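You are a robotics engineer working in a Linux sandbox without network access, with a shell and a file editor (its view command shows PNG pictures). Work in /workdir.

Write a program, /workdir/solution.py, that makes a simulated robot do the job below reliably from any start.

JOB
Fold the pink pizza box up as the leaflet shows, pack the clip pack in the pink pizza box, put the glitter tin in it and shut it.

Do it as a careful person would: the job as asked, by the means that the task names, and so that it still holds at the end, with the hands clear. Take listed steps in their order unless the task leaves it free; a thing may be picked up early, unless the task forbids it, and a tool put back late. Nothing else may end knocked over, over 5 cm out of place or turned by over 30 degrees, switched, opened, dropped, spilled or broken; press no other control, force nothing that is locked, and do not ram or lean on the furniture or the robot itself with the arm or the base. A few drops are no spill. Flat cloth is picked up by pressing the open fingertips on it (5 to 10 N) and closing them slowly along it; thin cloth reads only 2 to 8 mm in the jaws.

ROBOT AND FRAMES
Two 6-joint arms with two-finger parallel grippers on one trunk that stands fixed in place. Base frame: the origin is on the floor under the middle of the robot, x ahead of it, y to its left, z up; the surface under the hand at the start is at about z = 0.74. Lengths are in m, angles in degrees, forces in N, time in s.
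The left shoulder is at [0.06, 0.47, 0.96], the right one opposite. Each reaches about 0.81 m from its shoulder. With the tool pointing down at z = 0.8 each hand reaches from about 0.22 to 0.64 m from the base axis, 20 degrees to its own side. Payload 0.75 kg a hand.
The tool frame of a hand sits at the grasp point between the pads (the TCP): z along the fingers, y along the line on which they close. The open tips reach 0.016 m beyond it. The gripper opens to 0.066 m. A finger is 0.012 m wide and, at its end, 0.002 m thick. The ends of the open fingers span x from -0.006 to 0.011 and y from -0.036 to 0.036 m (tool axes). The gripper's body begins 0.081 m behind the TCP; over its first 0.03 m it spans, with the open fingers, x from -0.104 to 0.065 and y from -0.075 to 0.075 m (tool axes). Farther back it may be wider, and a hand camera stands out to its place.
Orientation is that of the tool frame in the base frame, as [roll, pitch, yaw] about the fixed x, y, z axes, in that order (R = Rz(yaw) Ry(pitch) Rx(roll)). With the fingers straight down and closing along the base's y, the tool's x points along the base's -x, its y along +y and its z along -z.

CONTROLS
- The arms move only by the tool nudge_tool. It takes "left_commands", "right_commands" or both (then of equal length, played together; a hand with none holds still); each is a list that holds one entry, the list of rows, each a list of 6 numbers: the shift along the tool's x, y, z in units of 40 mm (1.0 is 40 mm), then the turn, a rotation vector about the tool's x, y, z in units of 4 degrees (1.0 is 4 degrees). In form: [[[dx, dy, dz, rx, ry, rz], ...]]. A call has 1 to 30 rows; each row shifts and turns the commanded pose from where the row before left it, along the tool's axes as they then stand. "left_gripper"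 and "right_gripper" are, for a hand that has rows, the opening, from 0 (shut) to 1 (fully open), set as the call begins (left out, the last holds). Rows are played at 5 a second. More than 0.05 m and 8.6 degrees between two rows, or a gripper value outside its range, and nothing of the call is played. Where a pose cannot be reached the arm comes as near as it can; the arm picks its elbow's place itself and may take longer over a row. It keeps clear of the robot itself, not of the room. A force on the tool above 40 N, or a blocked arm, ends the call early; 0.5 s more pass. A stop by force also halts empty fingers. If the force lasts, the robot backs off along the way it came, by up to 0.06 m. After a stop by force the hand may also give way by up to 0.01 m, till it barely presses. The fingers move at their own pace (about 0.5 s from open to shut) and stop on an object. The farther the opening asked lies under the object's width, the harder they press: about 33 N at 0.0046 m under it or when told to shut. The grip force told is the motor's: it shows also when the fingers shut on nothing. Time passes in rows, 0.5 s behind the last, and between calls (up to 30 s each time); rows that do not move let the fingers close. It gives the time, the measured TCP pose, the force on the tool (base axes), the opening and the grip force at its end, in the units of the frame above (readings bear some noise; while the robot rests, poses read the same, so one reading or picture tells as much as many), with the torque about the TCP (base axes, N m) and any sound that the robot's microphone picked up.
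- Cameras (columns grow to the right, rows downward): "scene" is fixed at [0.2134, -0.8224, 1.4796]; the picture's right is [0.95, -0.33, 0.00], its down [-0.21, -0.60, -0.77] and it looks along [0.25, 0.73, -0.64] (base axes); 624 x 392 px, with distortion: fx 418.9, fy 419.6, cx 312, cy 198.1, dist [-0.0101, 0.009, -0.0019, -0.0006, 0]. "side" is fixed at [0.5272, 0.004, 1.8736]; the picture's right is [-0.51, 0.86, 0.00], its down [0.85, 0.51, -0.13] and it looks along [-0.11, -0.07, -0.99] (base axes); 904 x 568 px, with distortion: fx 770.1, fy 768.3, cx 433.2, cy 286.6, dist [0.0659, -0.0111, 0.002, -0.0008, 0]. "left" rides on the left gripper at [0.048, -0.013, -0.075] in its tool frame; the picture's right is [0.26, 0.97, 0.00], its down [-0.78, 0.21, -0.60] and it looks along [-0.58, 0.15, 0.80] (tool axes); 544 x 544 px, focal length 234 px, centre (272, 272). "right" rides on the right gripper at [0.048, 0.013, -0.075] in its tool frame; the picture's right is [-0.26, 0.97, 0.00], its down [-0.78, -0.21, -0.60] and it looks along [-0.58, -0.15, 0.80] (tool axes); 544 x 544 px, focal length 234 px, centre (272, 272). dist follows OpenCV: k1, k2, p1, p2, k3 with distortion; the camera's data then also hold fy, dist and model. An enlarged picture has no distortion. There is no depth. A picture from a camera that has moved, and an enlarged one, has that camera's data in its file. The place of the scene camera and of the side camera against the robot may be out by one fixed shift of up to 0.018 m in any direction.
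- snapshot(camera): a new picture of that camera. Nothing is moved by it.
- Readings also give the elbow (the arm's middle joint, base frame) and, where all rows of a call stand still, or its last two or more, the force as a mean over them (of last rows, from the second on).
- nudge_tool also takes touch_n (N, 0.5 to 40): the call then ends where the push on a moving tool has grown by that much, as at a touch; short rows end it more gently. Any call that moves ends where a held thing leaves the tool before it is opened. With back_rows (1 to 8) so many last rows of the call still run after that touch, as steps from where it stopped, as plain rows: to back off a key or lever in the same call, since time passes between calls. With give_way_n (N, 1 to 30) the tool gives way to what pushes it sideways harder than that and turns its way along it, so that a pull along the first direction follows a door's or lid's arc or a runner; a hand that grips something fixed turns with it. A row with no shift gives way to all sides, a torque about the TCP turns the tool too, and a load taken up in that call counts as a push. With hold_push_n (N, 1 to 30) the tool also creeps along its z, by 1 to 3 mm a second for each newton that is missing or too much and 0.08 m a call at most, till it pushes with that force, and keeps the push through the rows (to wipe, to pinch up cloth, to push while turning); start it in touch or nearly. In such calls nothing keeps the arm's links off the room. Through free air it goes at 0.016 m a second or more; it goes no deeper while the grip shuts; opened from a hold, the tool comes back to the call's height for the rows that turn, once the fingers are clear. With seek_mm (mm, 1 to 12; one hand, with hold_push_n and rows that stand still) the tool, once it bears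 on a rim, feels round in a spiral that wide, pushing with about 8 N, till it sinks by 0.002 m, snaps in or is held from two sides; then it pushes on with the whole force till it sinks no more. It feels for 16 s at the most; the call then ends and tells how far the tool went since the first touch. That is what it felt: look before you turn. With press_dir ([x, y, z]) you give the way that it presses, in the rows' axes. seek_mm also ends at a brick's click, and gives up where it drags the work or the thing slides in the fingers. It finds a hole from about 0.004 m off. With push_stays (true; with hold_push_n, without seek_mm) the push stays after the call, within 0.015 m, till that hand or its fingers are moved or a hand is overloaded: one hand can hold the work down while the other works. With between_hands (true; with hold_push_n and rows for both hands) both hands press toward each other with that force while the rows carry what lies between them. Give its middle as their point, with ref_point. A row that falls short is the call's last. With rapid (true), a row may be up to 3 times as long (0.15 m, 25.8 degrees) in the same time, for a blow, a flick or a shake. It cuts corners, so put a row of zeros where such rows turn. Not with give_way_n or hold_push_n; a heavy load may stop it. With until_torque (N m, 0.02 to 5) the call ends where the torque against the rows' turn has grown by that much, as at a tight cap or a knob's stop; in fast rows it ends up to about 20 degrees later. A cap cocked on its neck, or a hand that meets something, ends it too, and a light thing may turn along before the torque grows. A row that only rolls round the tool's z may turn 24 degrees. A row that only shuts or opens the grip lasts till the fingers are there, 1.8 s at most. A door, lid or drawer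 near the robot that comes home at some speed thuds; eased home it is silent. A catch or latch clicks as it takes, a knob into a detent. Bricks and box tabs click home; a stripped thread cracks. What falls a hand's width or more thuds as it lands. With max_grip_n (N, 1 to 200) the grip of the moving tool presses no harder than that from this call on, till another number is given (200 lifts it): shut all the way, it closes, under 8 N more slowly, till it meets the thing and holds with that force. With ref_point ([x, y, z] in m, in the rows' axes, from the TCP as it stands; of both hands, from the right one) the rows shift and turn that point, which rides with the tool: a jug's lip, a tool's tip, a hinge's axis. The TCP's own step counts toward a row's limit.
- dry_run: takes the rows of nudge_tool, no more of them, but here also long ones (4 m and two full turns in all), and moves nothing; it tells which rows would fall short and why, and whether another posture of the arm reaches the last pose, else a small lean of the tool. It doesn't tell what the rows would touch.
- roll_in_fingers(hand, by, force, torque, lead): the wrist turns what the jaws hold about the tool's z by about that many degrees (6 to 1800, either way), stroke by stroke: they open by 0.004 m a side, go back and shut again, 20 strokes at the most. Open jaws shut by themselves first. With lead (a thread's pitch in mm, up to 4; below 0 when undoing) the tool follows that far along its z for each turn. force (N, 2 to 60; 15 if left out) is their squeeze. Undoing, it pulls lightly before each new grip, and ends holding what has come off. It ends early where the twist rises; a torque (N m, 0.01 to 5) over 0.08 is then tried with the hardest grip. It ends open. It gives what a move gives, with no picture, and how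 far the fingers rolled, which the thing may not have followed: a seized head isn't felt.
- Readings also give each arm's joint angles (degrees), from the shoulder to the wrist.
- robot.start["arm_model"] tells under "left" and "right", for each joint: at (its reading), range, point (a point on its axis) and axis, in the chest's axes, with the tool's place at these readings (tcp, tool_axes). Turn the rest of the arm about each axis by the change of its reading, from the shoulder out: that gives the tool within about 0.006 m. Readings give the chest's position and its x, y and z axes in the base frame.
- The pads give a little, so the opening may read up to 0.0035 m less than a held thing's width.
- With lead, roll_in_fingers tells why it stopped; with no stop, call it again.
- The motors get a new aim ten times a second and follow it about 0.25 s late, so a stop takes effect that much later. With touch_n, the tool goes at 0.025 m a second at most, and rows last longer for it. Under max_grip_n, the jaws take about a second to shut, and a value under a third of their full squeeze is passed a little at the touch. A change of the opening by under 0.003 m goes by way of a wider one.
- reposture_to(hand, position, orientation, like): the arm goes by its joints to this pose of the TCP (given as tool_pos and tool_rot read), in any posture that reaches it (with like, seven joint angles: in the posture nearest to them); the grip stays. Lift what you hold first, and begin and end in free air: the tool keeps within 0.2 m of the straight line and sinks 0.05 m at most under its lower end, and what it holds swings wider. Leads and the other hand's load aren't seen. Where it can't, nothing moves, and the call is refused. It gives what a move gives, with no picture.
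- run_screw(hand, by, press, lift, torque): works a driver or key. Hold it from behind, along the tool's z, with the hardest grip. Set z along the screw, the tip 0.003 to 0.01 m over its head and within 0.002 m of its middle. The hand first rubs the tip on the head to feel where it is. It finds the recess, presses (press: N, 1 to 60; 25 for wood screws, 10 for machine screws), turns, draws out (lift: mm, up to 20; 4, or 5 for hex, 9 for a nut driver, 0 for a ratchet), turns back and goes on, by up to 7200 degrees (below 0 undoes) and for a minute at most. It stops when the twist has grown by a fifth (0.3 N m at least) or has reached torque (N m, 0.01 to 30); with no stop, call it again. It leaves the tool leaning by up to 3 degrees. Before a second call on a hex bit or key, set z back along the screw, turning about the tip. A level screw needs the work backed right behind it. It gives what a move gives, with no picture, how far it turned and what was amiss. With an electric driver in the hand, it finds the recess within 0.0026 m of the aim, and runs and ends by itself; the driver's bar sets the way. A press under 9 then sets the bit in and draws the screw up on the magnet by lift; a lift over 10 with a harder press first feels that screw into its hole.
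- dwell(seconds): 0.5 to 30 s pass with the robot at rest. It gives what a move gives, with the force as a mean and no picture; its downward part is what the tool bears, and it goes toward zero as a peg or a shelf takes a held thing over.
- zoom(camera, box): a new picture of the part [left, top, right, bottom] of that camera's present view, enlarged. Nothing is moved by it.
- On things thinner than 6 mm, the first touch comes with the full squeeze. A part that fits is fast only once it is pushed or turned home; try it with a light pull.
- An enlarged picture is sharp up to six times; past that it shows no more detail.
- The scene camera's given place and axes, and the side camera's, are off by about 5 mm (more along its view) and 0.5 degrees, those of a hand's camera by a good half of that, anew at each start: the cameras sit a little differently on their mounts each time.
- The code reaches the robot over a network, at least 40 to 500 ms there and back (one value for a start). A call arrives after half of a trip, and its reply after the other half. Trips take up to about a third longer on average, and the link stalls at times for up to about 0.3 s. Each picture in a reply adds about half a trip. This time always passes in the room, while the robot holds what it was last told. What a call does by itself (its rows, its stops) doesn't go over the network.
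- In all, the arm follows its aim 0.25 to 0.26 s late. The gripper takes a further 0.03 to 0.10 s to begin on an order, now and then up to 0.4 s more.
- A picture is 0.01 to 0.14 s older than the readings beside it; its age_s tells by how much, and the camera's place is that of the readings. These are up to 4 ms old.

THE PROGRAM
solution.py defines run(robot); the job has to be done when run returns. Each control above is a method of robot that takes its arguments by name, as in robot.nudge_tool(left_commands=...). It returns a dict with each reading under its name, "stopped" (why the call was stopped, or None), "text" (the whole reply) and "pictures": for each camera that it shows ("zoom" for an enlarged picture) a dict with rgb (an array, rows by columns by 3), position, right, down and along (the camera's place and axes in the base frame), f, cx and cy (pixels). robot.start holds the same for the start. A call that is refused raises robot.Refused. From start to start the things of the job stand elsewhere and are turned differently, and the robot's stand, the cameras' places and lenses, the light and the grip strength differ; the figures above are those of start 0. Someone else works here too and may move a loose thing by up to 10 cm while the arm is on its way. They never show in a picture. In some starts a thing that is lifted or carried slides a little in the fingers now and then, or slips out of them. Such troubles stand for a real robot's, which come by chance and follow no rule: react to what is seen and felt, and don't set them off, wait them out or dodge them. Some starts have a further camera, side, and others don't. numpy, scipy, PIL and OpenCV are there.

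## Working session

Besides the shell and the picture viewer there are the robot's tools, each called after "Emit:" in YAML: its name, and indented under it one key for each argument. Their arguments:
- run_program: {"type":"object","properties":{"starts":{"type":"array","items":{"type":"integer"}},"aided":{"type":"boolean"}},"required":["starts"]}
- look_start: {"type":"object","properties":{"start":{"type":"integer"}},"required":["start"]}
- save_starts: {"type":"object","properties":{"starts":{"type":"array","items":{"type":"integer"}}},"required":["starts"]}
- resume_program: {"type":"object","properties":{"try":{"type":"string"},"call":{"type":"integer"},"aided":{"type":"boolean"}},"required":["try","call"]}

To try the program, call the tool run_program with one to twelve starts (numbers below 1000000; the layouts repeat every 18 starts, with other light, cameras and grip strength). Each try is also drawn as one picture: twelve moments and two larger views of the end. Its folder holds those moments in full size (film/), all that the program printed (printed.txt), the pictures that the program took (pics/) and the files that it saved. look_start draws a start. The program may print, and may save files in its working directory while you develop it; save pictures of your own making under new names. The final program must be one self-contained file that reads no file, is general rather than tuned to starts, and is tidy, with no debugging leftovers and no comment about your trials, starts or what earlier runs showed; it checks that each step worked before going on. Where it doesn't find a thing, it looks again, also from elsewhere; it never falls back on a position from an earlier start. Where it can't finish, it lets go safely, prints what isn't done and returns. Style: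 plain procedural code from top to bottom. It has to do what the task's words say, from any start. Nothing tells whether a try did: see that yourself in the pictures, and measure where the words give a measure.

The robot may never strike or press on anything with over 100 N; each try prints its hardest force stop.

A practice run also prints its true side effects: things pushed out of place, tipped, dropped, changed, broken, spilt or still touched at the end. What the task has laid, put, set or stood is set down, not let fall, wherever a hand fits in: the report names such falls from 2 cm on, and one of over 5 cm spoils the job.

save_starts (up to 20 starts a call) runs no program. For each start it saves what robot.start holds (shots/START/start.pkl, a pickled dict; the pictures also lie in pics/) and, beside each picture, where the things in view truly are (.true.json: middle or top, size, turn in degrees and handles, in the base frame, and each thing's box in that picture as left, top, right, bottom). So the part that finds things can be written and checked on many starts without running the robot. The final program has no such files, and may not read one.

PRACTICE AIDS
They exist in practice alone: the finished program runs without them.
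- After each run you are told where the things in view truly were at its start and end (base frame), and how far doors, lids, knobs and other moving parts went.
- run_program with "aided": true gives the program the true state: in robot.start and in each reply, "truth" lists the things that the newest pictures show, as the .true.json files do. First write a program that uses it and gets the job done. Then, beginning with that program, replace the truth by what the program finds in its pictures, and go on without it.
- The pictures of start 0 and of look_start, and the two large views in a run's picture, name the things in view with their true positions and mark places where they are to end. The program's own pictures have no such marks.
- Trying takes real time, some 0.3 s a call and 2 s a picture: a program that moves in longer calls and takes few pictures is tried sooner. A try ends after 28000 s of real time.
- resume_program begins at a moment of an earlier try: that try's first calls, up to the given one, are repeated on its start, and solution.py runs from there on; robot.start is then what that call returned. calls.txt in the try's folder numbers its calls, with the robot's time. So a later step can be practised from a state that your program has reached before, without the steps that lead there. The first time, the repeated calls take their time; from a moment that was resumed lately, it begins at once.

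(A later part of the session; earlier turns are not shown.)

Emit:
run_program:
  starts: [0,1,2,5,6,15,17]
  aided: true

```text
start 0: the program crashed; ended at 98 s after 54 calls; force stops 0; side effects: gift box inner is still touched; gift box right side is still touched; picture: runs/031_start0/film.png
truly, at the start (base frame, m): pink pizza box middle [0.438, -0.091, 0.741], turned -156.0 degrees; clip pack middle [0.485, 0.324, 0.754], turned -71.0 degrees; pink pizza box inside top [0.439, -0.092, 0.743], turned -156.0 degrees; glitter tin middle [0.364, 0.292, 0.754], turned -85.0 degrees; pink pizza box right side middle [0.323, -0.142, 0.741], turned to 0.0 degrees (shut 90.0, open 0.0); goods tray middle [0.431, 0.31, 0.745], turned -75.0 degrees; pink pizza box right front ear middle [0.269, -0.021, 0.741], turned to -0.0 degrees (shut 90.0, open 0.0); pink pizza box inner wall middle [0.362, 0.079, 0.741], turned to 0.0 degrees (shut 90.0, open 0.0); pink pizza box front wall middle [0.384, 0.029, 0.741], turned to -0.0 degrees (shut 90.0, open 0.0); pink pizza box wall top middle [0.373, 0.054, 0.741], turned to -0.0 degrees (shut 90.0, open 0.0); pink pizza box right back ear middle [0.376, -0.262, 0.741], turned to 0.0 degrees (shut 90.0, open 0.0); pink pizza box back wall middle [0.492, -0.211, 0.741], turned to -0.0 degrees (shut 90.0, open 0.0); pink pizza box left front ear middle [0.499, 0.082, 0.741], turned to -0.0 degrees (shut 90.0, open 0.0); pink pizza box left side middle [0.553, -0.039, 0.741], turned to 0.0 degrees (shut 90.0, open 0.0); pink pizza box left back ear middle [0.606, -0.159, 0.741], turned to 0.0 degrees (shut 90.0, open 0.0); pink pizza box right lid wing middle [0.438, -0.376, 0.741], turned to 0.0 degrees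 (shut 90.0, open 0.0)
truly, at the end (base frame, m): pink pizza box middle [0.447, -0.088, 0.741], turned -154.0 degrees; clip pack middle [0.485, 0.324, 0.754], turned -71.0 degrees; pink pizza box inside top [0.447, -0.089, 0.743], turned -154.0 degrees; glitter tin middle [0.364, 0.292, 0.754], turned -85.0 degrees; pink pizza box inner wall middle [0.366, 0.08, 0.741], turned to 0.5 degrees (shut 90.0, open 0.0); pink pizza box wall top middle [0.378, 0.056, 0.741], turned to -0.4 degrees (shut 90.0, open 0.0); pink pizza box right side middle [0.371, -0.124, 0.759], turned to 134.3 degrees (shut 90.0, open 0.0); pink pizza box front wall middle [0.39, 0.03, 0.742], turned to -0.0 degrees (shut 90.0, open 0.0); pink pizza box right back ear middle [0.427, -0.242, 0.759], turned to -0.4 degrees (shut 90.0, open 0.0); pink pizza box right front ear middle [0.313, -0.005, 0.759], turned to -0.2 degrees (shut 90.0, open 0.0); pink pizza box back wall middle [0.504, -0.206, 0.741], turned to 0.1 degrees (shut 90.0, open 0.0); pink pizza box left front ear middle [0.503, 0.086, 0.742], turned to 0.0 degrees (shut 90.0, open 0.0); pink pizza box right lid wing middle [0.455, -0.373, 0.742], turned to 0.0 degrees (shut 90.0, open 0.0); pink pizza box lid middle [0.558, -0.32, 0.742], turned to -0.1 degrees (shut 90.0, open 0.0); pink pizza box left side middle [0.56, -0.033, 0.742], turned to 0.1 degrees (shut 90.0, open 0.0); pink pizza box left back ear middle [0.617, -0.151, 0.742], turned to 0.1 degrees (shut 90.0, open 0.0)
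truly, parts that move: pink pizza box right side turns from 90 (shut) to 0 (open) degrees: 0 at the start, 0 to 134.3 on the way, 134.3 at the end; pink pizza box right front ear turns from 90 (shut) to 0 (open) degrees: -0 at the start, -0.2 to -0 on the way, -0.2 at the end; pink pizza box inner wall turns from 90 (shut) to 0 (open) degrees: 0 at the start, 0 to 0.6 on the way, 0.5 at the end; pink pizza box front wall turns from 90 (shut) to 0 (open) degrees: -0 at the start, -0.1 to -0 on the way, -0 at the end; pink pizza box wall top turns from 90 (shut) to 0 (open) degrees: -0 at the start, -0.5 to -0 on the way, -0.4 at the end; pink pizza box right back ear turns from 90 (shut) to 0 (open) degrees: 0 at the start, -0.4 to 0.1 on the way, -0.4 at the end; pink pizza box back wall turns from 90 (shut) to 0 (open) degrees: -0 at the start, -0 to 0.2 on the way, 0.1 at the end; pink pizza box left front ear turns from 90 (shut) to 0 (open) degrees: -0 at the start, -0 to -0 on the way, 0 at the end
Traceback (most recent call last):
  File "solution.py", line 984, in run
    stages(robot,[begin,first_side,second_side,front_ears,front_up,front_roll,back_ears,wings,back_up,goods,shut])
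    ~~~~~~^^^^^^^^^^^^^^^^^^^^^^^^^^^^^^^^^^^^^^^^^^^^^^^^^^^^^^^^^^^^^^^^^^^^^^^^^^^^^^^^^^^^^^^^^^^^^^^^^^^^^^^^
  File "solution.py", line 406, in stages
    for f in fs: f(); checkpoint(f.__name__)
                 ~^^
  File "solution.py", line 934, in first_side
    park('right'); pin('left',185); crease('right',s,-60,81); rise('left',.08)
                                    ~~~~~~^^^^^^^^^^^^^^^^^^
  File "solution.py", line 638, in crease
    expected = max(expected, set_after(stroke(hand, at(*place, 0), out, R, length, rest, min(176, goal / 0.58 + 32), press - 4 * (rest > 12), depths.pop(0) * (rest < 5))))
                                       ~~~~~~^^^^^^^^^^^^^^^^^^^^^^^^^^^^^^^^^^^^^^^^^^^^^^^^^^^^^^^^^^^^^^^^^^^^^^^^^^^^^^^^^^^^^^^^^^^^^^^^^^^^^^^^^^^^^^^^^^^^^^^^^^^^
  File "solution.py", line 607, in stroke
    move(hand, [jaws(inner, out, R, roll, ARM[hand]['width'])], push=[0, 0, -7], max_grip_n=6)
    ~~~~^^^^^^^^^^^^^^^^^^^^^^^^^^^^^^^^^^^^^^^^^^^^^^^^^^^^^^^^^^^^^^^^^^^^^^^^^^^^^^^^^^^^^^
  File "solution.py", line 268, in move
    return play({hand: line(hand, poses, step, twist)}, None if grip is None else {hand: grip}, rest,
                       ~~~~^^^^^^^^^^^^^^^^^^^^^^^^^^
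  File "solution.py", line 205, in line
    raise GiveUp('the %s hand cannot reach the box' % hand)
<run_path>.GiveUp: the right hand cannot reach the box

start 1: the program crashed; ended at 155 s after 111 calls; force stops 0; side effects: gift box inner is still touched; picture: runs/031_start1/film.png
truly, at the start (base frame, m): pink pizza box middle [0.286, -0.103, 0.741], turned 168.0 degrees; clip pack middle [0.365, 0.237, 0.754], turned 136.0 degrees; pink pizza box inside top [0.286, -0.105, 0.743], turned 168.0 degrees; glitter tin middle [0.459, 0.32, 0.754], turned 122.0 degrees; pink pizza box left side middle [0.41, -0.129, 0.741], turned to 0.0 degrees (shut 90.0, open 0.0); pink pizza box front wall middle [0.313, 0.025, 0.741], turned to -0.0 degrees (shut 90.0, open 0.0); pink pizza box left front ear middle [0.437, 0.001, 0.741], turned to -0.0 degrees (shut 90.0, open 0.0); goods tray middle [0.406, 0.273, 0.745], turned 132.0 degrees; pink pizza box back wall middle [0.259, -0.232, 0.741], turned to -0.0 degrees (shut 90.0, open 0.0); pink pizza box wall top middle [0.319, 0.053, 0.741], turned to -0.0 degrees (shut 90.0, open 0.0); pink pizza box left back ear middle [0.383, -0.257, 0.741], turned to 0.0 degrees (shut 90.0, open 0.0); pink pizza box right side middle [0.163, -0.077, 0.741], turned to 0.0 degrees (shut 90.0, open 0.0); pink pizza box inner wall middle [0.325, 0.079, 0.741], turned to 0.0 degrees (shut 90.0, open 0.0); pink pizza box right front ear middle [0.19, 0.052, 0.741], turned to -0.0 degrees (shut 90.0, open 0.0); pink pizza box lid middle [0.234, -0.355, 0.741], turned to 0.0 degrees (shut 90.0, open 0.0); box leaflet middle [0.676, -0.104, 0.873], turned -100.0 degrees
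truly, at the end (base frame, m): pink pizza box middle [0.277, -0.105, 0.742], turned 165.0 degrees; clip pack middle [0.365, 0.237, 0.754], turned 136.0 degrees; pink pizza box inside top [0.276, -0.106, 0.743], turned 165.0 degrees; glitter tin middle [0.459, 0.32, 0.754], turned 122.0 degrees; pink pizza box inner wall middle [0.324, 0.076, 0.741], turned to 0.6 degrees (shut 90.0, open 0.0); pink pizza box wall top middle [0.317, 0.049, 0.741], turned to -0.5 degrees (shut 90.0, open 0.0); pink pizza box front wall middle [0.31, 0.023, 0.741], turned to -0.0 degrees (shut 90.0, open 0.0); pink pizza box left side middle [0.399, -0.136, 0.742], turned to 0.1 degrees (shut 90.0, open 0.0); pink pizza box left back ear middle [0.365, -0.263, 0.742], turned to 0.4 degrees (shut 90.0, open 0.0); pink pizza box right front ear middle [0.188, 0.055, 0.742], turned to -0.0 degrees (shut 90.0, open 0.0); pink pizza box left front ear middle [0.432, -0.008, 0.742], turned to 0.0 degrees (shut 90.0, open 0.0); pink pizza box back wall middle [0.243, -0.232, 0.742], turned to 0.0 degrees (shut 90.0, open 0.0); goods tray middle [0.406, 0.273, 0.745], turned 132.0 degrees; pink pizza box left lid wing middle [0.323, -0.386, 0.742], turned to 0.0 degrees (shut 90.0, open 0.0); pink pizza box right side middle [0.154, -0.073, 0.742], turned to 0.1 degrees (shut 90.0, open 0.0); pink pizza box lid middle [0.212, -0.353, 0.742], turned to -0.1 degrees (shut 90.0, open 0.0)
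truly, parts that move: pink pizza box left side turns from 90 (shut) to 0 (open) degrees: 0 at the start, 0 to 0.7 on the way, 0.1 at the end; pink pizza box front wall turns from 90 (shut) to 0 (open) degrees: -0 at the start, -0.1 to -0 on the way, -0 at the end; pink pizza box left front ear turns from 90 (shut) to 0 (open) degrees: -0 at the start, -0 to -0 on the way, 0 at the end; pink pizza box back wall turns from 90 (shut) to 0 (open) degrees: -0 at the start, -0 to 0.1 on the way, 0 at the end; pink pizza box wall top turns from 90 (shut) to 0 (open) degrees: -0 at the start, -0.6 to -0 on the way, -0.5 at the end; pink pizza box left back ear turns from 90 (shut) to 0 (open) degrees: 0 at the start, 0 to 0.4 on the way, 0.4 at the end; pink pizza box right side turns from 90 (shut) to 0 (open) degrees: 0 at the start, 0 to 0.1 on the way, 0.1 at the end; pink pizza box inner wall turns from 90 (shut) to 0 (open) degrees: 0 at the start, 0 to 0.7 on the way, 0.6 at the end
Traceback (most recent call last):
  File "solution.py", line 984, in run
    stages(robot,[begin,first_side,second_side,front_ears,front_up,front_roll,back_ears,wings,back_up,goods,shut])
    ~~~~~~^^^^^^^^^^^^^^^^^^^^^^^^^^^^^^^^^^^^^^^^^^^^^^^^^^^^^^^^^^^^^^^^^^^^^^^^^^^^^^^^^^^^^^^^^^^^^^^^^^^^^^^^
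  File "solution.py", line 406, in stages
    for f in fs: f(); checkpoint(f.__name__)
                 ~^^
  File "solution.py", line 934, in first_side
    park('right'); pin('left',185); crease('right',s,-60,81); rise('left',.08)
                                    ~~~~~~^^^^^^^^^^^^^^^^^^
  File "solution.py", line 640, in crease
    raise GiveUp('the %s does not stay up' % name)
<run_path>.GiveUp: the far does not stay up

start 2: the program crashed; ended at 312 s after 217 calls; force stops 0; side effects: none; picture: runs/031_start2/film.png
truly, at the start (base frame, m): pink pizza box middle [0.368, -0.097, 0.741], turned 177.0 degrees; clip pack middle [0.38, 0.23, 0.754], turned -146.0 degrees; pink pizza box inside top [0.368, -0.099, 0.743], turned 177.0 degrees; glitter tin middle [0.318, 0.338, 0.754], turned -160.0 degrees; pink pizza box right side middle [0.242, -0.091, 0.741], turned to 0.0 degrees (shut 90.0, open 0.0); pink pizza box back wall middle [0.362, -0.228, 0.741], turned to -0.0 degrees (shut 90.0, open 0.0); goods tray middle [0.353, 0.278, 0.745], turned -150.0 degrees; pink pizza box right back ear middle [0.236, -0.222, 0.741], turned to 0.0 degrees (shut 90.0, open 0.0); pink pizza box front wall middle [0.374, 0.034, 0.741], turned to -0.0 degrees (shut 90.0, open 0.0); pink pizza box left side middle [0.494, -0.103, 0.741], turned to 0.0 degrees (shut 90.0, open 0.0); pink pizza box inner wall middle [0.377, 0.089, 0.741], turned to 0.0 degrees (shut 90.0, open 0.0); pink pizza box right front ear middle [0.248, 0.041, 0.741], turned to -0.0 degrees (shut 90.0, open 0.0); pink pizza box wall top middle [0.375, 0.062, 0.741], turned to -0.0 degrees (shut 90.0, open 0.0); pink pizza box left back ear middle [0.488, -0.234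, 0.741], turned to 0.0 degrees (shut 90.0, open 0.0); pink pizza box left front ear middle [0.5, 0.029, 0.741], turned to -0.0 degrees (shut 90.0, open 0.0); pink pizza box lid middle [0.356, -0.354, 0.741], turned to 0.0 degrees (shut 90.0, open 0.0)
truly, at the end (base frame, m): pink pizza box middle [0.316, -0.072, 0.741], turned 171.0 degrees; clip pack middle [0.38, 0.23, 0.754], turned -146.0 degrees; pink pizza box inside top [0.316, -0.074, 0.743], turned 171.0 degrees; glitter tin middle [0.318, 0.338, 0.754], turned -160.0 degrees; pink pizza box inner wall middle [0.335, 0.044, 0.801], turned to 36.3 degrees (shut 90.0, open 0.0); pink pizza box wall top middle [0.338, 0.063, 0.782], turned to 54.7 degrees (shut 90.0, open 0.0); pink pizza box right front ear middle [0.259, 0.042, 0.768], turned to 88.7 degrees (shut 90.0, open 0.0); pink pizza box front wall middle [0.336, 0.049, 0.76], turned to 49.6 degrees (shut 90.0, open 0.0); pink pizza box left front ear middle [0.406, 0.019, 0.768], turned to 86.5 degrees (shut 90.0, open 0.0); pink pizza box right side middle [0.214, -0.055, 0.766], turned to 85.3 degrees (shut 90.0, open 0.0); pink pizza box left lid wing middle [0.388, -0.348, 0.742], turned to 0.7 degrees (shut 90.0, open 0.0); pink pizza box lid flap middle [0.255, -0.446, 0.742], turned to 0.1 degrees (shut 90.0, open 0.0); pink pizza box lid middle [0.274, -0.326, 0.742], turned to -0.1 degrees (shut 90.0, open 0.0); pink pizza box left side middle [0.418, -0.089, 0.766], turned to 85.1 degrees (shut 90.0, open 0.0); pink pizza box left back ear middle [0.401, -0.218, 0.766], turned to -8.2 degrees (shut 90.0, open 0.0); pink pizza box right lid wing middle [0.159, -0.311, 0.742], turned to 1.4 degrees (shut 90.0, open 0.0)
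truly, parts that move: pink pizza box right side turns from 90 (shut) to 0 (open) degrees: 0 at the start, 0 to 149.7 on the way, 85.3 at the end; pink pizza box back wall turns from 90 (shut) to 0 (open) degrees: -0 at the start, -0.3 to 3.1 on the way, 3.1 at the end; pink pizza box right back ear turns from 90 (shut) to 0 (open) degrees: 0 at the start, -40.7 to 0.2 on the way, -15.5 at the end; pink pizza box front wall turns from 90 (shut) to 0 (open) degrees: -0 at the start, -0.5 to 91.1 on the way, 49.6 at the end; pink pizza box left side turns from 90 (shut) to 0 (open) degrees: 0 at the start, 0 to 147.7 on the way, 85.1 at the end; pink pizza box inner wall turns from 90 (shut) to 0 (open) degrees: 0 at the start, 0 to 65.4 on the way, 36.3 at the end; pink pizza box right front ear turns from 90 (shut) to 0 (open) degrees: -0 at the start, -40.8 to 171.9 on the way, 88.7 at the end; pink pizza box wall top turns from 90 (shut) to 0 (open) degrees: -0 at the start, -0.4 to 97.4 on the way, 54.7 at the end
Traceback (most recent call last):
  File "solution.py", line 984, in run
    stages(robot,[begin,first_side,second_side,front_ears,front_up,front_roll,back_ears,wings,back_up,goods,shut])
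    ~~~~~~^^^^^^^^^^^^^^^^^^^^^^^^^^^^^^^^^^^^^^^^^^^^^^^^^^^^^^^^^^^^^^^^^^^^^^^^^^^^^^^^^^^^^^^^^^^^^^^^^^^^^^^^
  File "solution.py", line 406, in stages
    for f in fs: f(); checkpoint(f.__name__)
                 ~^^
  File "solution.py", line 962, in front_roll
    if BOX['angles']['front']<80: raise GiveUp('front')
                                  ^^^^^^^^^^^^^^^^^^^^^
<run_path>.GiveUp: front

start 5: the program crashed; ended at 322 s after 211 calls; force stops 1, the hardest at 47 N; side effects: none; picture: runs/031_start5/film.png
truly, at the start (base frame, m): pink pizza box middle [0.357, -0.105, 0.741], turned -175.0 degrees; clip pack middle [0.447, 0.214, 0.754], turned 115.0 degrees; pink pizza box inside top [0.357, -0.106, 0.743], turned -175.0 degrees; glitter tin middle [0.564, 0.258, 0.754], turned 101.0 degrees; pink pizza box right side middle [0.231, -0.116, 0.741], turned to 0.0 degrees (shut 90.0, open 0.0); pink pizza box inner wall middle [0.339, 0.081, 0.741], turned to 0.0 degrees (shut 90.0, open 0.0); pink pizza box right front ear middle [0.219, 0.016, 0.741], turned to -0.0 degrees (shut 90.0, open 0.0); pink pizza box wall top middle [0.342, 0.054, 0.741], turned to -0.0 degrees (shut 90.0, open 0.0); pink pizza box front wall middle [0.345, 0.026, 0.741], turned to -0.0 degrees (shut 90.0, open 0.0); pink pizza box right back ear middle [0.244, -0.246, 0.741], turned to 0.0 degrees (shut 90.0, open 0.0); pink pizza box back wall middle [0.369, -0.235, 0.741], turned to -0.0 degrees (shut 90.0, open 0.0); pink pizza box left front ear middle [0.47, 0.039, 0.741], turned to -0.0 degrees (shut 90.0, open 0.0); pink pizza box left side middle [0.482, -0.093, 0.741], turned to 0.0 degrees (shut 90.0, open 0.0); goods tray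 middle [0.499, 0.234, 0.745], turned 111.0 degrees; pink pizza box left back ear middle [0.494, -0.223, 0.741], turned to 0.0 degrees (shut 90.0, open 0.0); pink pizza box right lid wing middle [0.265, -0.375, 0.741], turned to 0.0 degrees (shut 90.0, open 0.0)
truly, at the end (base frame, m): pink pizza box middle [0.315, -0.109, 0.742], turned 174.0 degrees; clip pack middle [0.447, 0.214, 0.754], turned 115.0 degrees; pink pizza box inside top [0.315, -0.11, 0.743], turned 174.0 degrees; glitter tin middle [0.564, 0.258, 0.754], turned 101.0 degrees; pink pizza box inner wall middle [0.326, 0.006, 0.8], turned to 39.3 degrees (shut 90.0, open 0.0); pink pizza box wall top middle [0.329, 0.027, 0.783], turned to 54.1 degrees (shut 90.0, open 0.0); pink pizza box right front ear middle [0.25, 0.002, 0.77], turned to 88.5 degrees (shut 90.0, open 0.0); pink pizza box front wall middle [0.327, 0.013, 0.761], turned to 51.4 degrees (shut 90.0, open 0.0); pink pizza box lid middle [0.29, -0.365, 0.741], turned to 0.0 degrees (shut 90.0, open 0.0); pink pizza box left front ear middle [0.399, -0.013, 0.768], turned to 88.3 degrees (shut 90.0, open 0.0); pink pizza box left lid wing middle [0.405, -0.38, 0.742], turned to 0.2 degrees (shut 90.0, open 0.0); pink pizza box lid flap middle [0.277, -0.486, 0.742], turned to 0.4 degrees (shut 90.0, open 0.0); pink pizza box right side middle [0.211, -0.098, 0.766], turned to 82.7 degrees (shut 90.0, open 0.0); pink pizza box left back ear middle [0.409, -0.249, 0.766], turned to -8.2 degrees (shut 90.0, open 0.0); pink pizza box right lid wing middle [0.173, -0.357, 0.742], turned to 0.1 degrees (shut 90.0, open 0.0); pink pizza box back wall middle [0.302, -0.239, 0.742], turned to -0.0 degrees (shut 90.0, open 0.0)
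truly, parts that move: pink pizza box right side turns from 90 (shut) to 0 (open) degrees: 0 at the start, 0 to 145.2 on the way, 82.7 at the end; pink pizza box inner wall turns from 90 (shut) to 0 (open) degrees: 0 at the start, 0 to 70.3 on the way, 39.3 at the end; pink pizza box right front ear turns from 90 (shut) to 0 (open) degrees: -0 at the start, -18 to 172 on the way, 88.5 at the end; pink pizza box wall top turns from 90 (shut) to 0 (open) degrees: -0 at the start, -0.4 to 98.2 on the way, 54.1 at the end; pink pizza box front wall turns from 90 (shut) to 0 (open) degrees: -0 at the start, -0.8 to 90.8 on the way, 51.4 at the end; pink pizza box right back ear turns from 90 (shut) to 0 (open) degrees: 0 at the start, -18.1 to 0.3 on the way, -7.8 at the end; pink pizza box back wall turns from 90 (shut) to 0 (open) degrees: -0 at the start, -0 to 3 on the way, -0 at the end; pink pizza box left front ear turns from 90 (shut) to 0 (open) degrees: -0 at the start, -26.3 to 170.3 on the way, 88.3 at the end
Traceback (most recent call last):
  File "solution.py", line 984, in run
    stages(robot,[begin,first_side,second_side,front_ears,front_up,front_roll,back_ears,wings,back_up,goods,shut])
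    ~~~~~~^^^^^^^^^^^^^^^^^^^^^^^^^^^^^^^^^^^^^^^^^^^^^^^^^^^^^^^^^^^^^^^^^^^^^^^^^^^^^^^^^^^^^^^^^^^^^^^^^^^^^^^^
  File "solution.py", line 406, in stages
    for f in fs: f(); checkpoint(f.__name__)
                 ~^^
  File "solution.py", line 962, in front_roll
    if BOX['angles']['front']<80: raise GiveUp('front')
                                  ^^^^^^^^^^^^^^^^^^^^^
<run_path>.GiveUp: front

start 6: the program crashed; ended at 322 s after 226 calls; force stops 3, the hardest at 47 N; side effects: none; picture: runs/031_start6/film.png
truly, at the start (base frame, m): pink pizza box middle [0.311, -0.076, 0.741], turned -157.0 degrees; clip pack middle [0.344, 0.34, 0.754], turned 58.0 degrees; pink pizza box inside top [0.311, -0.077, 0.743], turned -157.0 degrees; glitter tin middle [0.445, 0.266, 0.754], turned 44.0 degrees; goods tray middle [0.388, 0.308, 0.745], turned 54.0 degrees; pink pizza box front wall middle [0.259, 0.045, 0.741], turned to -0.0 degrees (shut 90.0, open 0.0); pink pizza box wall top middle [0.248, 0.071, 0.741], turned to -0.0 degrees (shut 90.0, open 0.0); pink pizza box inner wall middle [0.237, 0.096, 0.741], turned to 0.0 degrees (shut 90.0, open 0.0); pink pizza box left front ear middle [0.374, 0.096, 0.741], turned to -0.0 degrees (shut 90.0, open 0.0); pink pizza box left side middle [0.427, -0.026, 0.741], turned to 0.0 degrees (shut 90.0, open 0.0); pink pizza box right side middle [0.195, -0.125, 0.741], turned to 0.0 degrees (shut 90.0, open 0.0); pink pizza box back wall middle [0.363, -0.196, 0.741], turned to -0.0 degrees (shut 90.0, open 0.0); pink pizza box left back ear middle [0.478, -0.146, 0.741], turned to 0.0 degrees (shut 90.0, open 0.0); pink pizza box right back ear middle [0.247, -0.245, 0.741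], turned to 0.0 degrees (shut 90.0, open 0.0)
truly, at the end (base frame, m): pink pizza box middle [0.331, -0.101, 0.741], turned -180.0 degrees; clip pack middle [0.344, 0.34, 0.754], turned 58.0 degrees; pink pizza box inside top [0.331, -0.102, 0.743], turned -180.0 degrees; glitter tin middle [0.445, 0.266, 0.754], turned 44.0 degrees; pink pizza box inner wall middle [0.33, 0.016, 0.801], turned to 39.1 degrees (shut 90.0, open 0.0); pink pizza box wall top middle [0.33, 0.036, 0.783], turned to 52.4 degrees (shut 90.0, open 0.0); pink pizza box right front ear middle [0.255, 0.003, 0.769], turned to 88.4 degrees (shut 90.0, open 0.0); pink pizza box front wall middle [0.33, 0.021, 0.761], turned to 51.0 degrees (shut 90.0, open 0.0); pink pizza box lid middle [0.332, -0.358, 0.742], turned to -0.0 degrees (shut 90.0, open 0.0); pink pizza box left front ear middle [0.405, 0.004, 0.768], turned to 87.8 degrees (shut 90.0, open 0.0); pink pizza box lid flap middle [0.333, -0.48, 0.742], turned to 0.0 degrees (shut 90.0, open 0.0); pink pizza box right lid wing middle [0.216, -0.362, 0.742], turned to 0.0 degrees (shut 90.0, open 0.0); pink pizza box right side middle [0.226, -0.101, 0.766], turned to 83.6 degrees (shut 90.0, open 0.0); pink pizza box left lid wing middle [0.448, -0.361, 0.742], turned to 0.0 degrees (shut 90.0, open 0.0); pink pizza box back wall middle [0.331, -0.232, 0.742], turned to 0.0 degrees (shut 90.0, open 0.0); pink pizza box right back ear middle [0.223, -0.232, 0.765], turned to -7.7 degrees (shut 90.0, open 0.0)
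truly, parts that move: pink pizza box front wall turns from 90 (shut) to 0 (open) degrees: -0 at the start, -0.6 to 91.6 on the way, 51 at the end; pink pizza box wall top turns from 90 (shut) to 0 (open) degrees: -0 at the start, -0.3 to 96.1 on the way, 52.4 at the end; pink pizza box inner wall turns from 90 (shut) to 0 (open) degrees: 0 at the start, 0 to 70.4 on the way, 39.1 at the end; pink pizza box left front ear turns from 90 (shut) to 0 (open) degrees: -0 at the start, -27.4 to 171 on the way, 87.8 at the end; pink pizza box left side turns from 90 (shut) to 0 (open) degrees: 0 at the start, 0 to 147.7 on the way, 85 at the end; pink pizza box right side turns from 90 (shut) to 0 (open) degrees: 0 at the start, 0 to 145.6 on the way, 83.6 at the end; pink pizza box back wall turns from 90 (shut) to 0 (open) degrees: -0 at the start, -0.1 to 2.5 on the way, 0 at the end; pink pizza box left back ear turns from 90 (shut) to 0 (open) degrees: 0 at the start, -27.7 to 0.1 on the way, -7.9 at the end
Traceback (most recent call last):
  File "solution.py", line 984, in run
    stages(robot,[begin,first_side,second_side,front_ears,front_up,front_roll,back_ears,wings,back_up,goods,shut])
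    ~~~~~~^^^^^^^^^^^^^^^^^^^^^^^^^^^^^^^^^^^^^^^^^^^^^^^^^^^^^^^^^^^^^^^^^^^^^^^^^^^^^^^^^^^^^^^^^^^^^^^^^^^^^^^^
  File "solution.py", line 406, in stages
    for f in fs: f(); checkpoint(f.__name__)
                 ~^^
  File "solution.py", line 962, in front_roll
    if BOX['angles']['front']<80: raise GiveUp('front')
                                  ^^^^^^^^^^^^^^^^^^^^^
<run_path>.GiveUp: front

start 15: the program crashed; ended at 256 s after 163 calls; force stops 1, the hardest at 45 N; side effects: gift box inner is still touched; picture: runs/031_start15/film.png
truly, at the start (base frame, m): pink pizza box middle [0.416, -0.098, 0.741], turned 167.0 degrees; clip pack middle [0.368, 0.289, 0.754], turned 97.0 degrees; pink pizza box inside top [0.416, -0.1, 0.743], turned 167.0 degrees; glitter tin middle [0.492, 0.296, 0.754], turned 83.0 degrees; pink pizza box right side middle [0.293, -0.07, 0.741], turned to 0.0 degrees (shut 90.0, open 0.0); pink pizza box right front ear middle [0.323, 0.059, 0.741], turned to -0.0 degrees (shut 90.0, open 0.0); pink pizza box front wall middle [0.446, 0.029, 0.741], turned to -0.0 degrees (shut 90.0, open 0.0); pink pizza box wall top middle [0.452, 0.057, 0.741], turned to -0.0 degrees (shut 90.0, open 0.0); pink pizza box inner wall middle [0.458, 0.083, 0.741], turned to 0.0 degrees (shut 90.0, open 0.0); goods tray middle [0.423, 0.292, 0.745], turned 93.0 degrees; pink pizza box right back ear middle [0.264, -0.198, 0.741], turned to 0.0 degrees (shut 90.0, open 0.0); pink pizza box back wall middle [0.387, -0.226, 0.741], turned to -0.0 degrees (shut 90.0, open 0.0); pink pizza box left side middle [0.539, -0.127, 0.741], turned to 0.0 degrees (shut 90.0, open 0.0); pink pizza box left front ear middle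 [0.569, 0.002, 0.741], turned to -0.0 degrees (shut 90.0, open 0.0); pink pizza box left back ear middle [0.51, -0.254, 0.741], turned to 0.0 degrees (shut 90.0, open 0.0); pink pizza box right lid wing middle [0.245, -0.326, 0.741], turned to 0.0 degrees (shut 90.0, open 0.0)
truly, at the end (base frame, m): pink pizza box middle [0.434, -0.192, 0.741], turned 180.0 degrees; clip pack middle [0.368, 0.289, 0.754], turned 97.0 degrees; pink pizza box inside top [0.434, -0.193, 0.743], turned 180.0 degrees; glitter tin middle [0.492, 0.296, 0.754], turned 83.0 degrees; pink pizza box inner wall middle [0.435, -0.005, 0.741], turned to 0.0 degrees (shut 90.0, open 0.0); pink pizza box wall top middle [0.435, -0.033, 0.741], turned to -0.0 degrees (shut 90.0, open 0.0); pink pizza box front wall middle [0.435, -0.06, 0.742], turned to 0.0 degrees (shut 90.0, open 0.0); pink pizza box right side middle [0.308, -0.191, 0.741], turned to -0.0 degrees (shut 90.0, open 0.0); pink pizza box right back ear middle [0.308, -0.322, 0.742], turned to 0.2 degrees (shut 90.0, open 0.0); pink pizza box right front ear middle [0.309, -0.059, 0.742], turned to 0.0 degrees (shut 90.0, open 0.0); pink pizza box left front ear middle [0.542, -0.06, 0.766], turned to -7.8 degrees (shut 90.0, open 0.0); pink pizza box back wall middle [0.434, -0.323, 0.741], turned to -0.0 degrees (shut 90.0, open 0.0); pink pizza box right lid wing middle [0.317, -0.452, 0.742], turned to 0.0 degrees (shut 90.0, open 0.0); pink pizza box left side middle [0.538, -0.192, 0.766], turned to 85.3 degrees (shut 90.0, open 0.0); pink pizza box left back ear middle [0.541, -0.322, 0.766], turned to -8.0 degrees (shut 90.0, open 0.0); pink pizza box lid middle [0.434, -0.449, 0.741], turned to -0.0 degrees (shut 90.0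, open 0.0)
truly, parts that move: pink pizza box right side turns from 90 (shut) to 0 (open) degrees: 0 at the start, 0 to 0.2 on the way, -0 at the end; pink pizza box right front ear turns from 90 (shut) to 0 (open) degrees: -0 at the start, -0 to 0.1 on the way, 0 at the end; pink pizza box front wall turns from 90 (shut) to 0 (open) degrees: -0 at the start, -0.1 to 0.2 on the way, 0 at the end; pink pizza box wall top turns from 90 (shut) to 0 (open) degrees: -0 at the start, -0.7 to -0 on the way, -0 at the end; pink pizza box inner wall turns from 90 (shut) to 0 (open) degrees: 0 at the start, 0 to 0.8 on the way, 0 at the end; pink pizza box right back ear turns from 90 (shut) to 0 (open) degrees: 0 at the start, 0 to 0.2 on the way, 0.2 at the end; pink pizza box back wall turns from 90 (shut) to 0 (open) degrees: -0 at the start, -0.2 to 0.2 on the way, -0 at the end; pink pizza box left side turns from 90 (shut) to 0 (open) degrees: 0 at the start, 0 to 147.5 on the way, 85.3 at the end
Traceback (most recent call last):
  File "solution.py", line 984, in run
    stages(robot,[begin,first_side,second_side,front_ears,front_up,front_roll,back_ears,wings,back_up,goods,shut])
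    ~~~~~~^^^^^^^^^^^^^^^^^^^^^^^^^^^^^^^^^^^^^^^^^^^^^^^^^^^^^^^^^^^^^^^^^^^^^^^^^^^^^^^^^^^^^^^^^^^^^^^^^^^^^^^^
  File "solution.py", line 406, in stages
    for f in fs: f(); checkpoint(f.__name__)
                 ~^^
  File "solution.py", line 937, in second_side
    pin('left',185); crease('right','far' if s=='near' else 'near',-60,81)
                     ~~~~~~^^^^^^^^^^^^^^^^^^^^^^^^^^^^^^^^^^^^^^^^^^^^^^^
  File "solution.py", line 640, in crease
    raise GiveUp('the %s does not stay up' % name)
<run_path>.GiveUp: the near does not stay up

start 17: the program crashed; ended at 279 s after 209 calls; force stops 2, the hardest at 43 N; side effects: none; picture: runs/031_start17/film.png
truly, at the start (base frame, m): pink pizza box middle [0.391, -0.077, 0.741], turned 179.0 degrees; clip pack middle [0.44, 0.299, 0.754], turned -63.0 degrees; pink pizza box inside top [0.391, -0.079, 0.743], turned 179.0 degrees; glitter tin middle [0.325, 0.251, 0.754], turned -77.0 degrees; pink pizza box right side middle [0.265, -0.076, 0.741], turned to 0.0 degrees (shut 90.0, open 0.0); pink pizza box front wall middle [0.392, 0.054, 0.741], turned to -0.0 degrees (shut 90.0, open 0.0); pink pizza box right front ear middle [0.266, 0.056, 0.741], turned to -0.0 degrees (shut 90.0, open 0.0); pink pizza box back wall middle [0.39, -0.208, 0.741], turned to -0.0 degrees (shut 90.0, open 0.0); pink pizza box wall top middle [0.392, 0.082, 0.741], turned to -0.0 degrees (shut 90.0, open 0.0); pink pizza box right back ear middle [0.264, -0.207, 0.741], turned to 0.0 degrees (shut 90.0, open 0.0); pink pizza box left side middle [0.517, -0.078, 0.741], turned to 0.0 degrees (shut 90.0, open 0.0); pink pizza box inner wall middle [0.392, 0.109, 0.741], turned to 0.0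 degrees (shut 90.0, open 0.0); goods tray middle [0.39, 0.278, 0.745], turned -67.0 degrees; pink pizza box left front ear middle [0.518, 0.054, 0.741], turned to -0.0 degrees (shut 90.0, open 0.0); pink pizza box left back ear middle [0.516, -0.209, 0.741], turned to 0.0 degrees (shut 90.0, open 0.0); pink pizza box lid middle [0.389, -0.334, 0.741], turned to 0.0 degrees (shut 90.0, open 0.0)
truly, at the end (base frame, m): pink pizza box middle [0.329, -0.106, 0.741], turned -180.0 degrees; clip pack middle [0.44, 0.299, 0.754], turned -63.0 degrees; pink pizza box inside top [0.329, -0.108, 0.743], turned -180.0 degrees; glitter tin middle [0.325, 0.251, 0.754], turned -77.0 degrees; pink pizza box inner wall middle [0.329, 0.011, 0.801], turned to 37.3 degrees (shut 90.0, open 0.0); pink pizza box wall top middle [0.328, 0.031, 0.783], turned to 53.8 degrees (shut 90.0, open 0.0); pink pizza box right front ear middle [0.255, -0.003, 0.768], turned to 88.8 degrees (shut 90.0, open 0.0); pink pizza box front wall middle [0.329, 0.016, 0.761], turned to 50.6 degrees (shut 90.0, open 0.0); pink pizza box lid middle [0.331, -0.363, 0.742], turned to -0.0 degrees (shut 90.0, open 0.0); pink pizza box left front ear middle [0.404, 0.0, 0.769], turned to 86.0 degrees (shut 90.0, open 0.0); pink pizza box lid flap middle [0.332, -0.485, 0.742], turned to 0.2 degrees (shut 90.0, open 0.0); pink pizza box right lid wing middle [0.215, -0.368, 0.742], turned to 0.1 degrees (shut 90.0, open 0.0); pink pizza box right side middle [0.226, -0.107, 0.766], turned to 86.3 degrees (shut 90.0, open 0.0); pink pizza box left lid wing middle [0.447, -0.366, 0.742], turned to 0.1 degrees (shut 90.0, open 0.0); pink pizza box back wall middle [0.33, -0.238, 0.742], turned to 0.0 degrees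 (shut 90.0, open 0.0); pink pizza box right back ear middle [0.219, -0.236, 0.765], turned to -17.0 degrees (shut 90.0, open 0.0)
truly, parts that move: pink pizza box right side turns from 90 (shut) to 0 (open) degrees: 0 at the start, 0 to 152.2 on the way, 86.3 at the end; pink pizza box front wall turns from 90 (shut) to 0 (open) degrees: -0 at the start, -0.4 to 91.2 on the way, 50.6 at the end; pink pizza box right front ear turns from 90 (shut) to 0 (open) degrees: -0 at the start, -42.4 to 172 on the way, 88.8 at the end; pink pizza box back wall turns from 90 (shut) to 0 (open) degrees: -0 at the start, -0.1 to 2.9 on the way, 0 at the end; pink pizza box wall top turns from 90 (shut) to 0 (open) degrees: -0 at the start, -0.5 to 97.5 on the way, 53.8 at the end; pink pizza box right back ear turns from 90 (shut) to 0 (open) degrees: 0 at the start, -42.8 to 0.2 on the way, -17 at the end; pink pizza box left side turns from 90 (shut) to 0 (open) degrees: 0 at the start, 0 to 145.1 on the way, 82.9 at the end; pink pizza box inner wall turns from 90 (shut) to 0 (open) degrees: 0 at the start, 0 to 67.2 on the way, 37.3 at the end
Traceback (most recent call last):
  File "solution.py", line 984, in run
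    stages(robot,[begin,first_side,second_side,front_ears,front_up,front_roll,back_ears,wings,back_up,goods,shut])
    ~~~~~~^^^^^^^^^^^^^^^^^^^^^^^^^^^^^^^^^^^^^^^^^^^^^^^^^^^^^^^^^^^^^^^^^^^^^^^^^^^^^^^^^^^^^^^^^^^^^^^^^^^^^^^^
  File "solution.py", line 406, in stages
    for f in fs: f(); checkpoint(f.__name__)
                 ~^^
  File "solution.py", line 962, in front_roll
    if BOX['angles']['front']<80: raise GiveUp('front')
                                  ^^^^^^^^^^^^^^^^^^^^^
<run_path>.GiveUp: front
```

```bash
cd /workdir; ls; ls dev tools runs | head -120
```

```text
b.sh
dev
e.sh
lg.sh
mk.sh
pics
runs
s.sh
shots
solution.py
start0
tools
view
dev:
arm.py
box.py
cal0.py
dbg.py
e1.py
e10.py
e2.py
e3.py
e4.py
e5.py
e6.py
e7.py
e8.py
e9.py
job.py
lib0.py
model0.py
moves.py
s1.py
s2.py
s3.py
s4.py
s5.py

runs:
002_start0
003_start3
004_start17
005_start15
005_start17
006_start17
007_start17
008_start17
009_start17
010_start17
011_start17
012_start17
013_start17
014_start17
015_start17
016_start17
017_start17
018_start17
019_start17
020_start17
021_start17
022_start17
023_start17
024_start17
025_start17
026_start17
027_start17
028_start15
028_start17
029_start0
029_start1
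029_start12
029_start2
029_start5
029_start6
030_start1
030_start15
030_start17
030_start2
030_start5
030_start6
031_start0
031_start1
031_start15
031_start17
031_start2
031_start5
031_start6

tools:
calib.py
calib2.py
ed.py
fake.py
fing.py
fitk.py
geo.py
m.py
maps.py
mont.py
ov.py
rect.py
see.py
servo.py
servo2.py
servo3.py
sim.py
```

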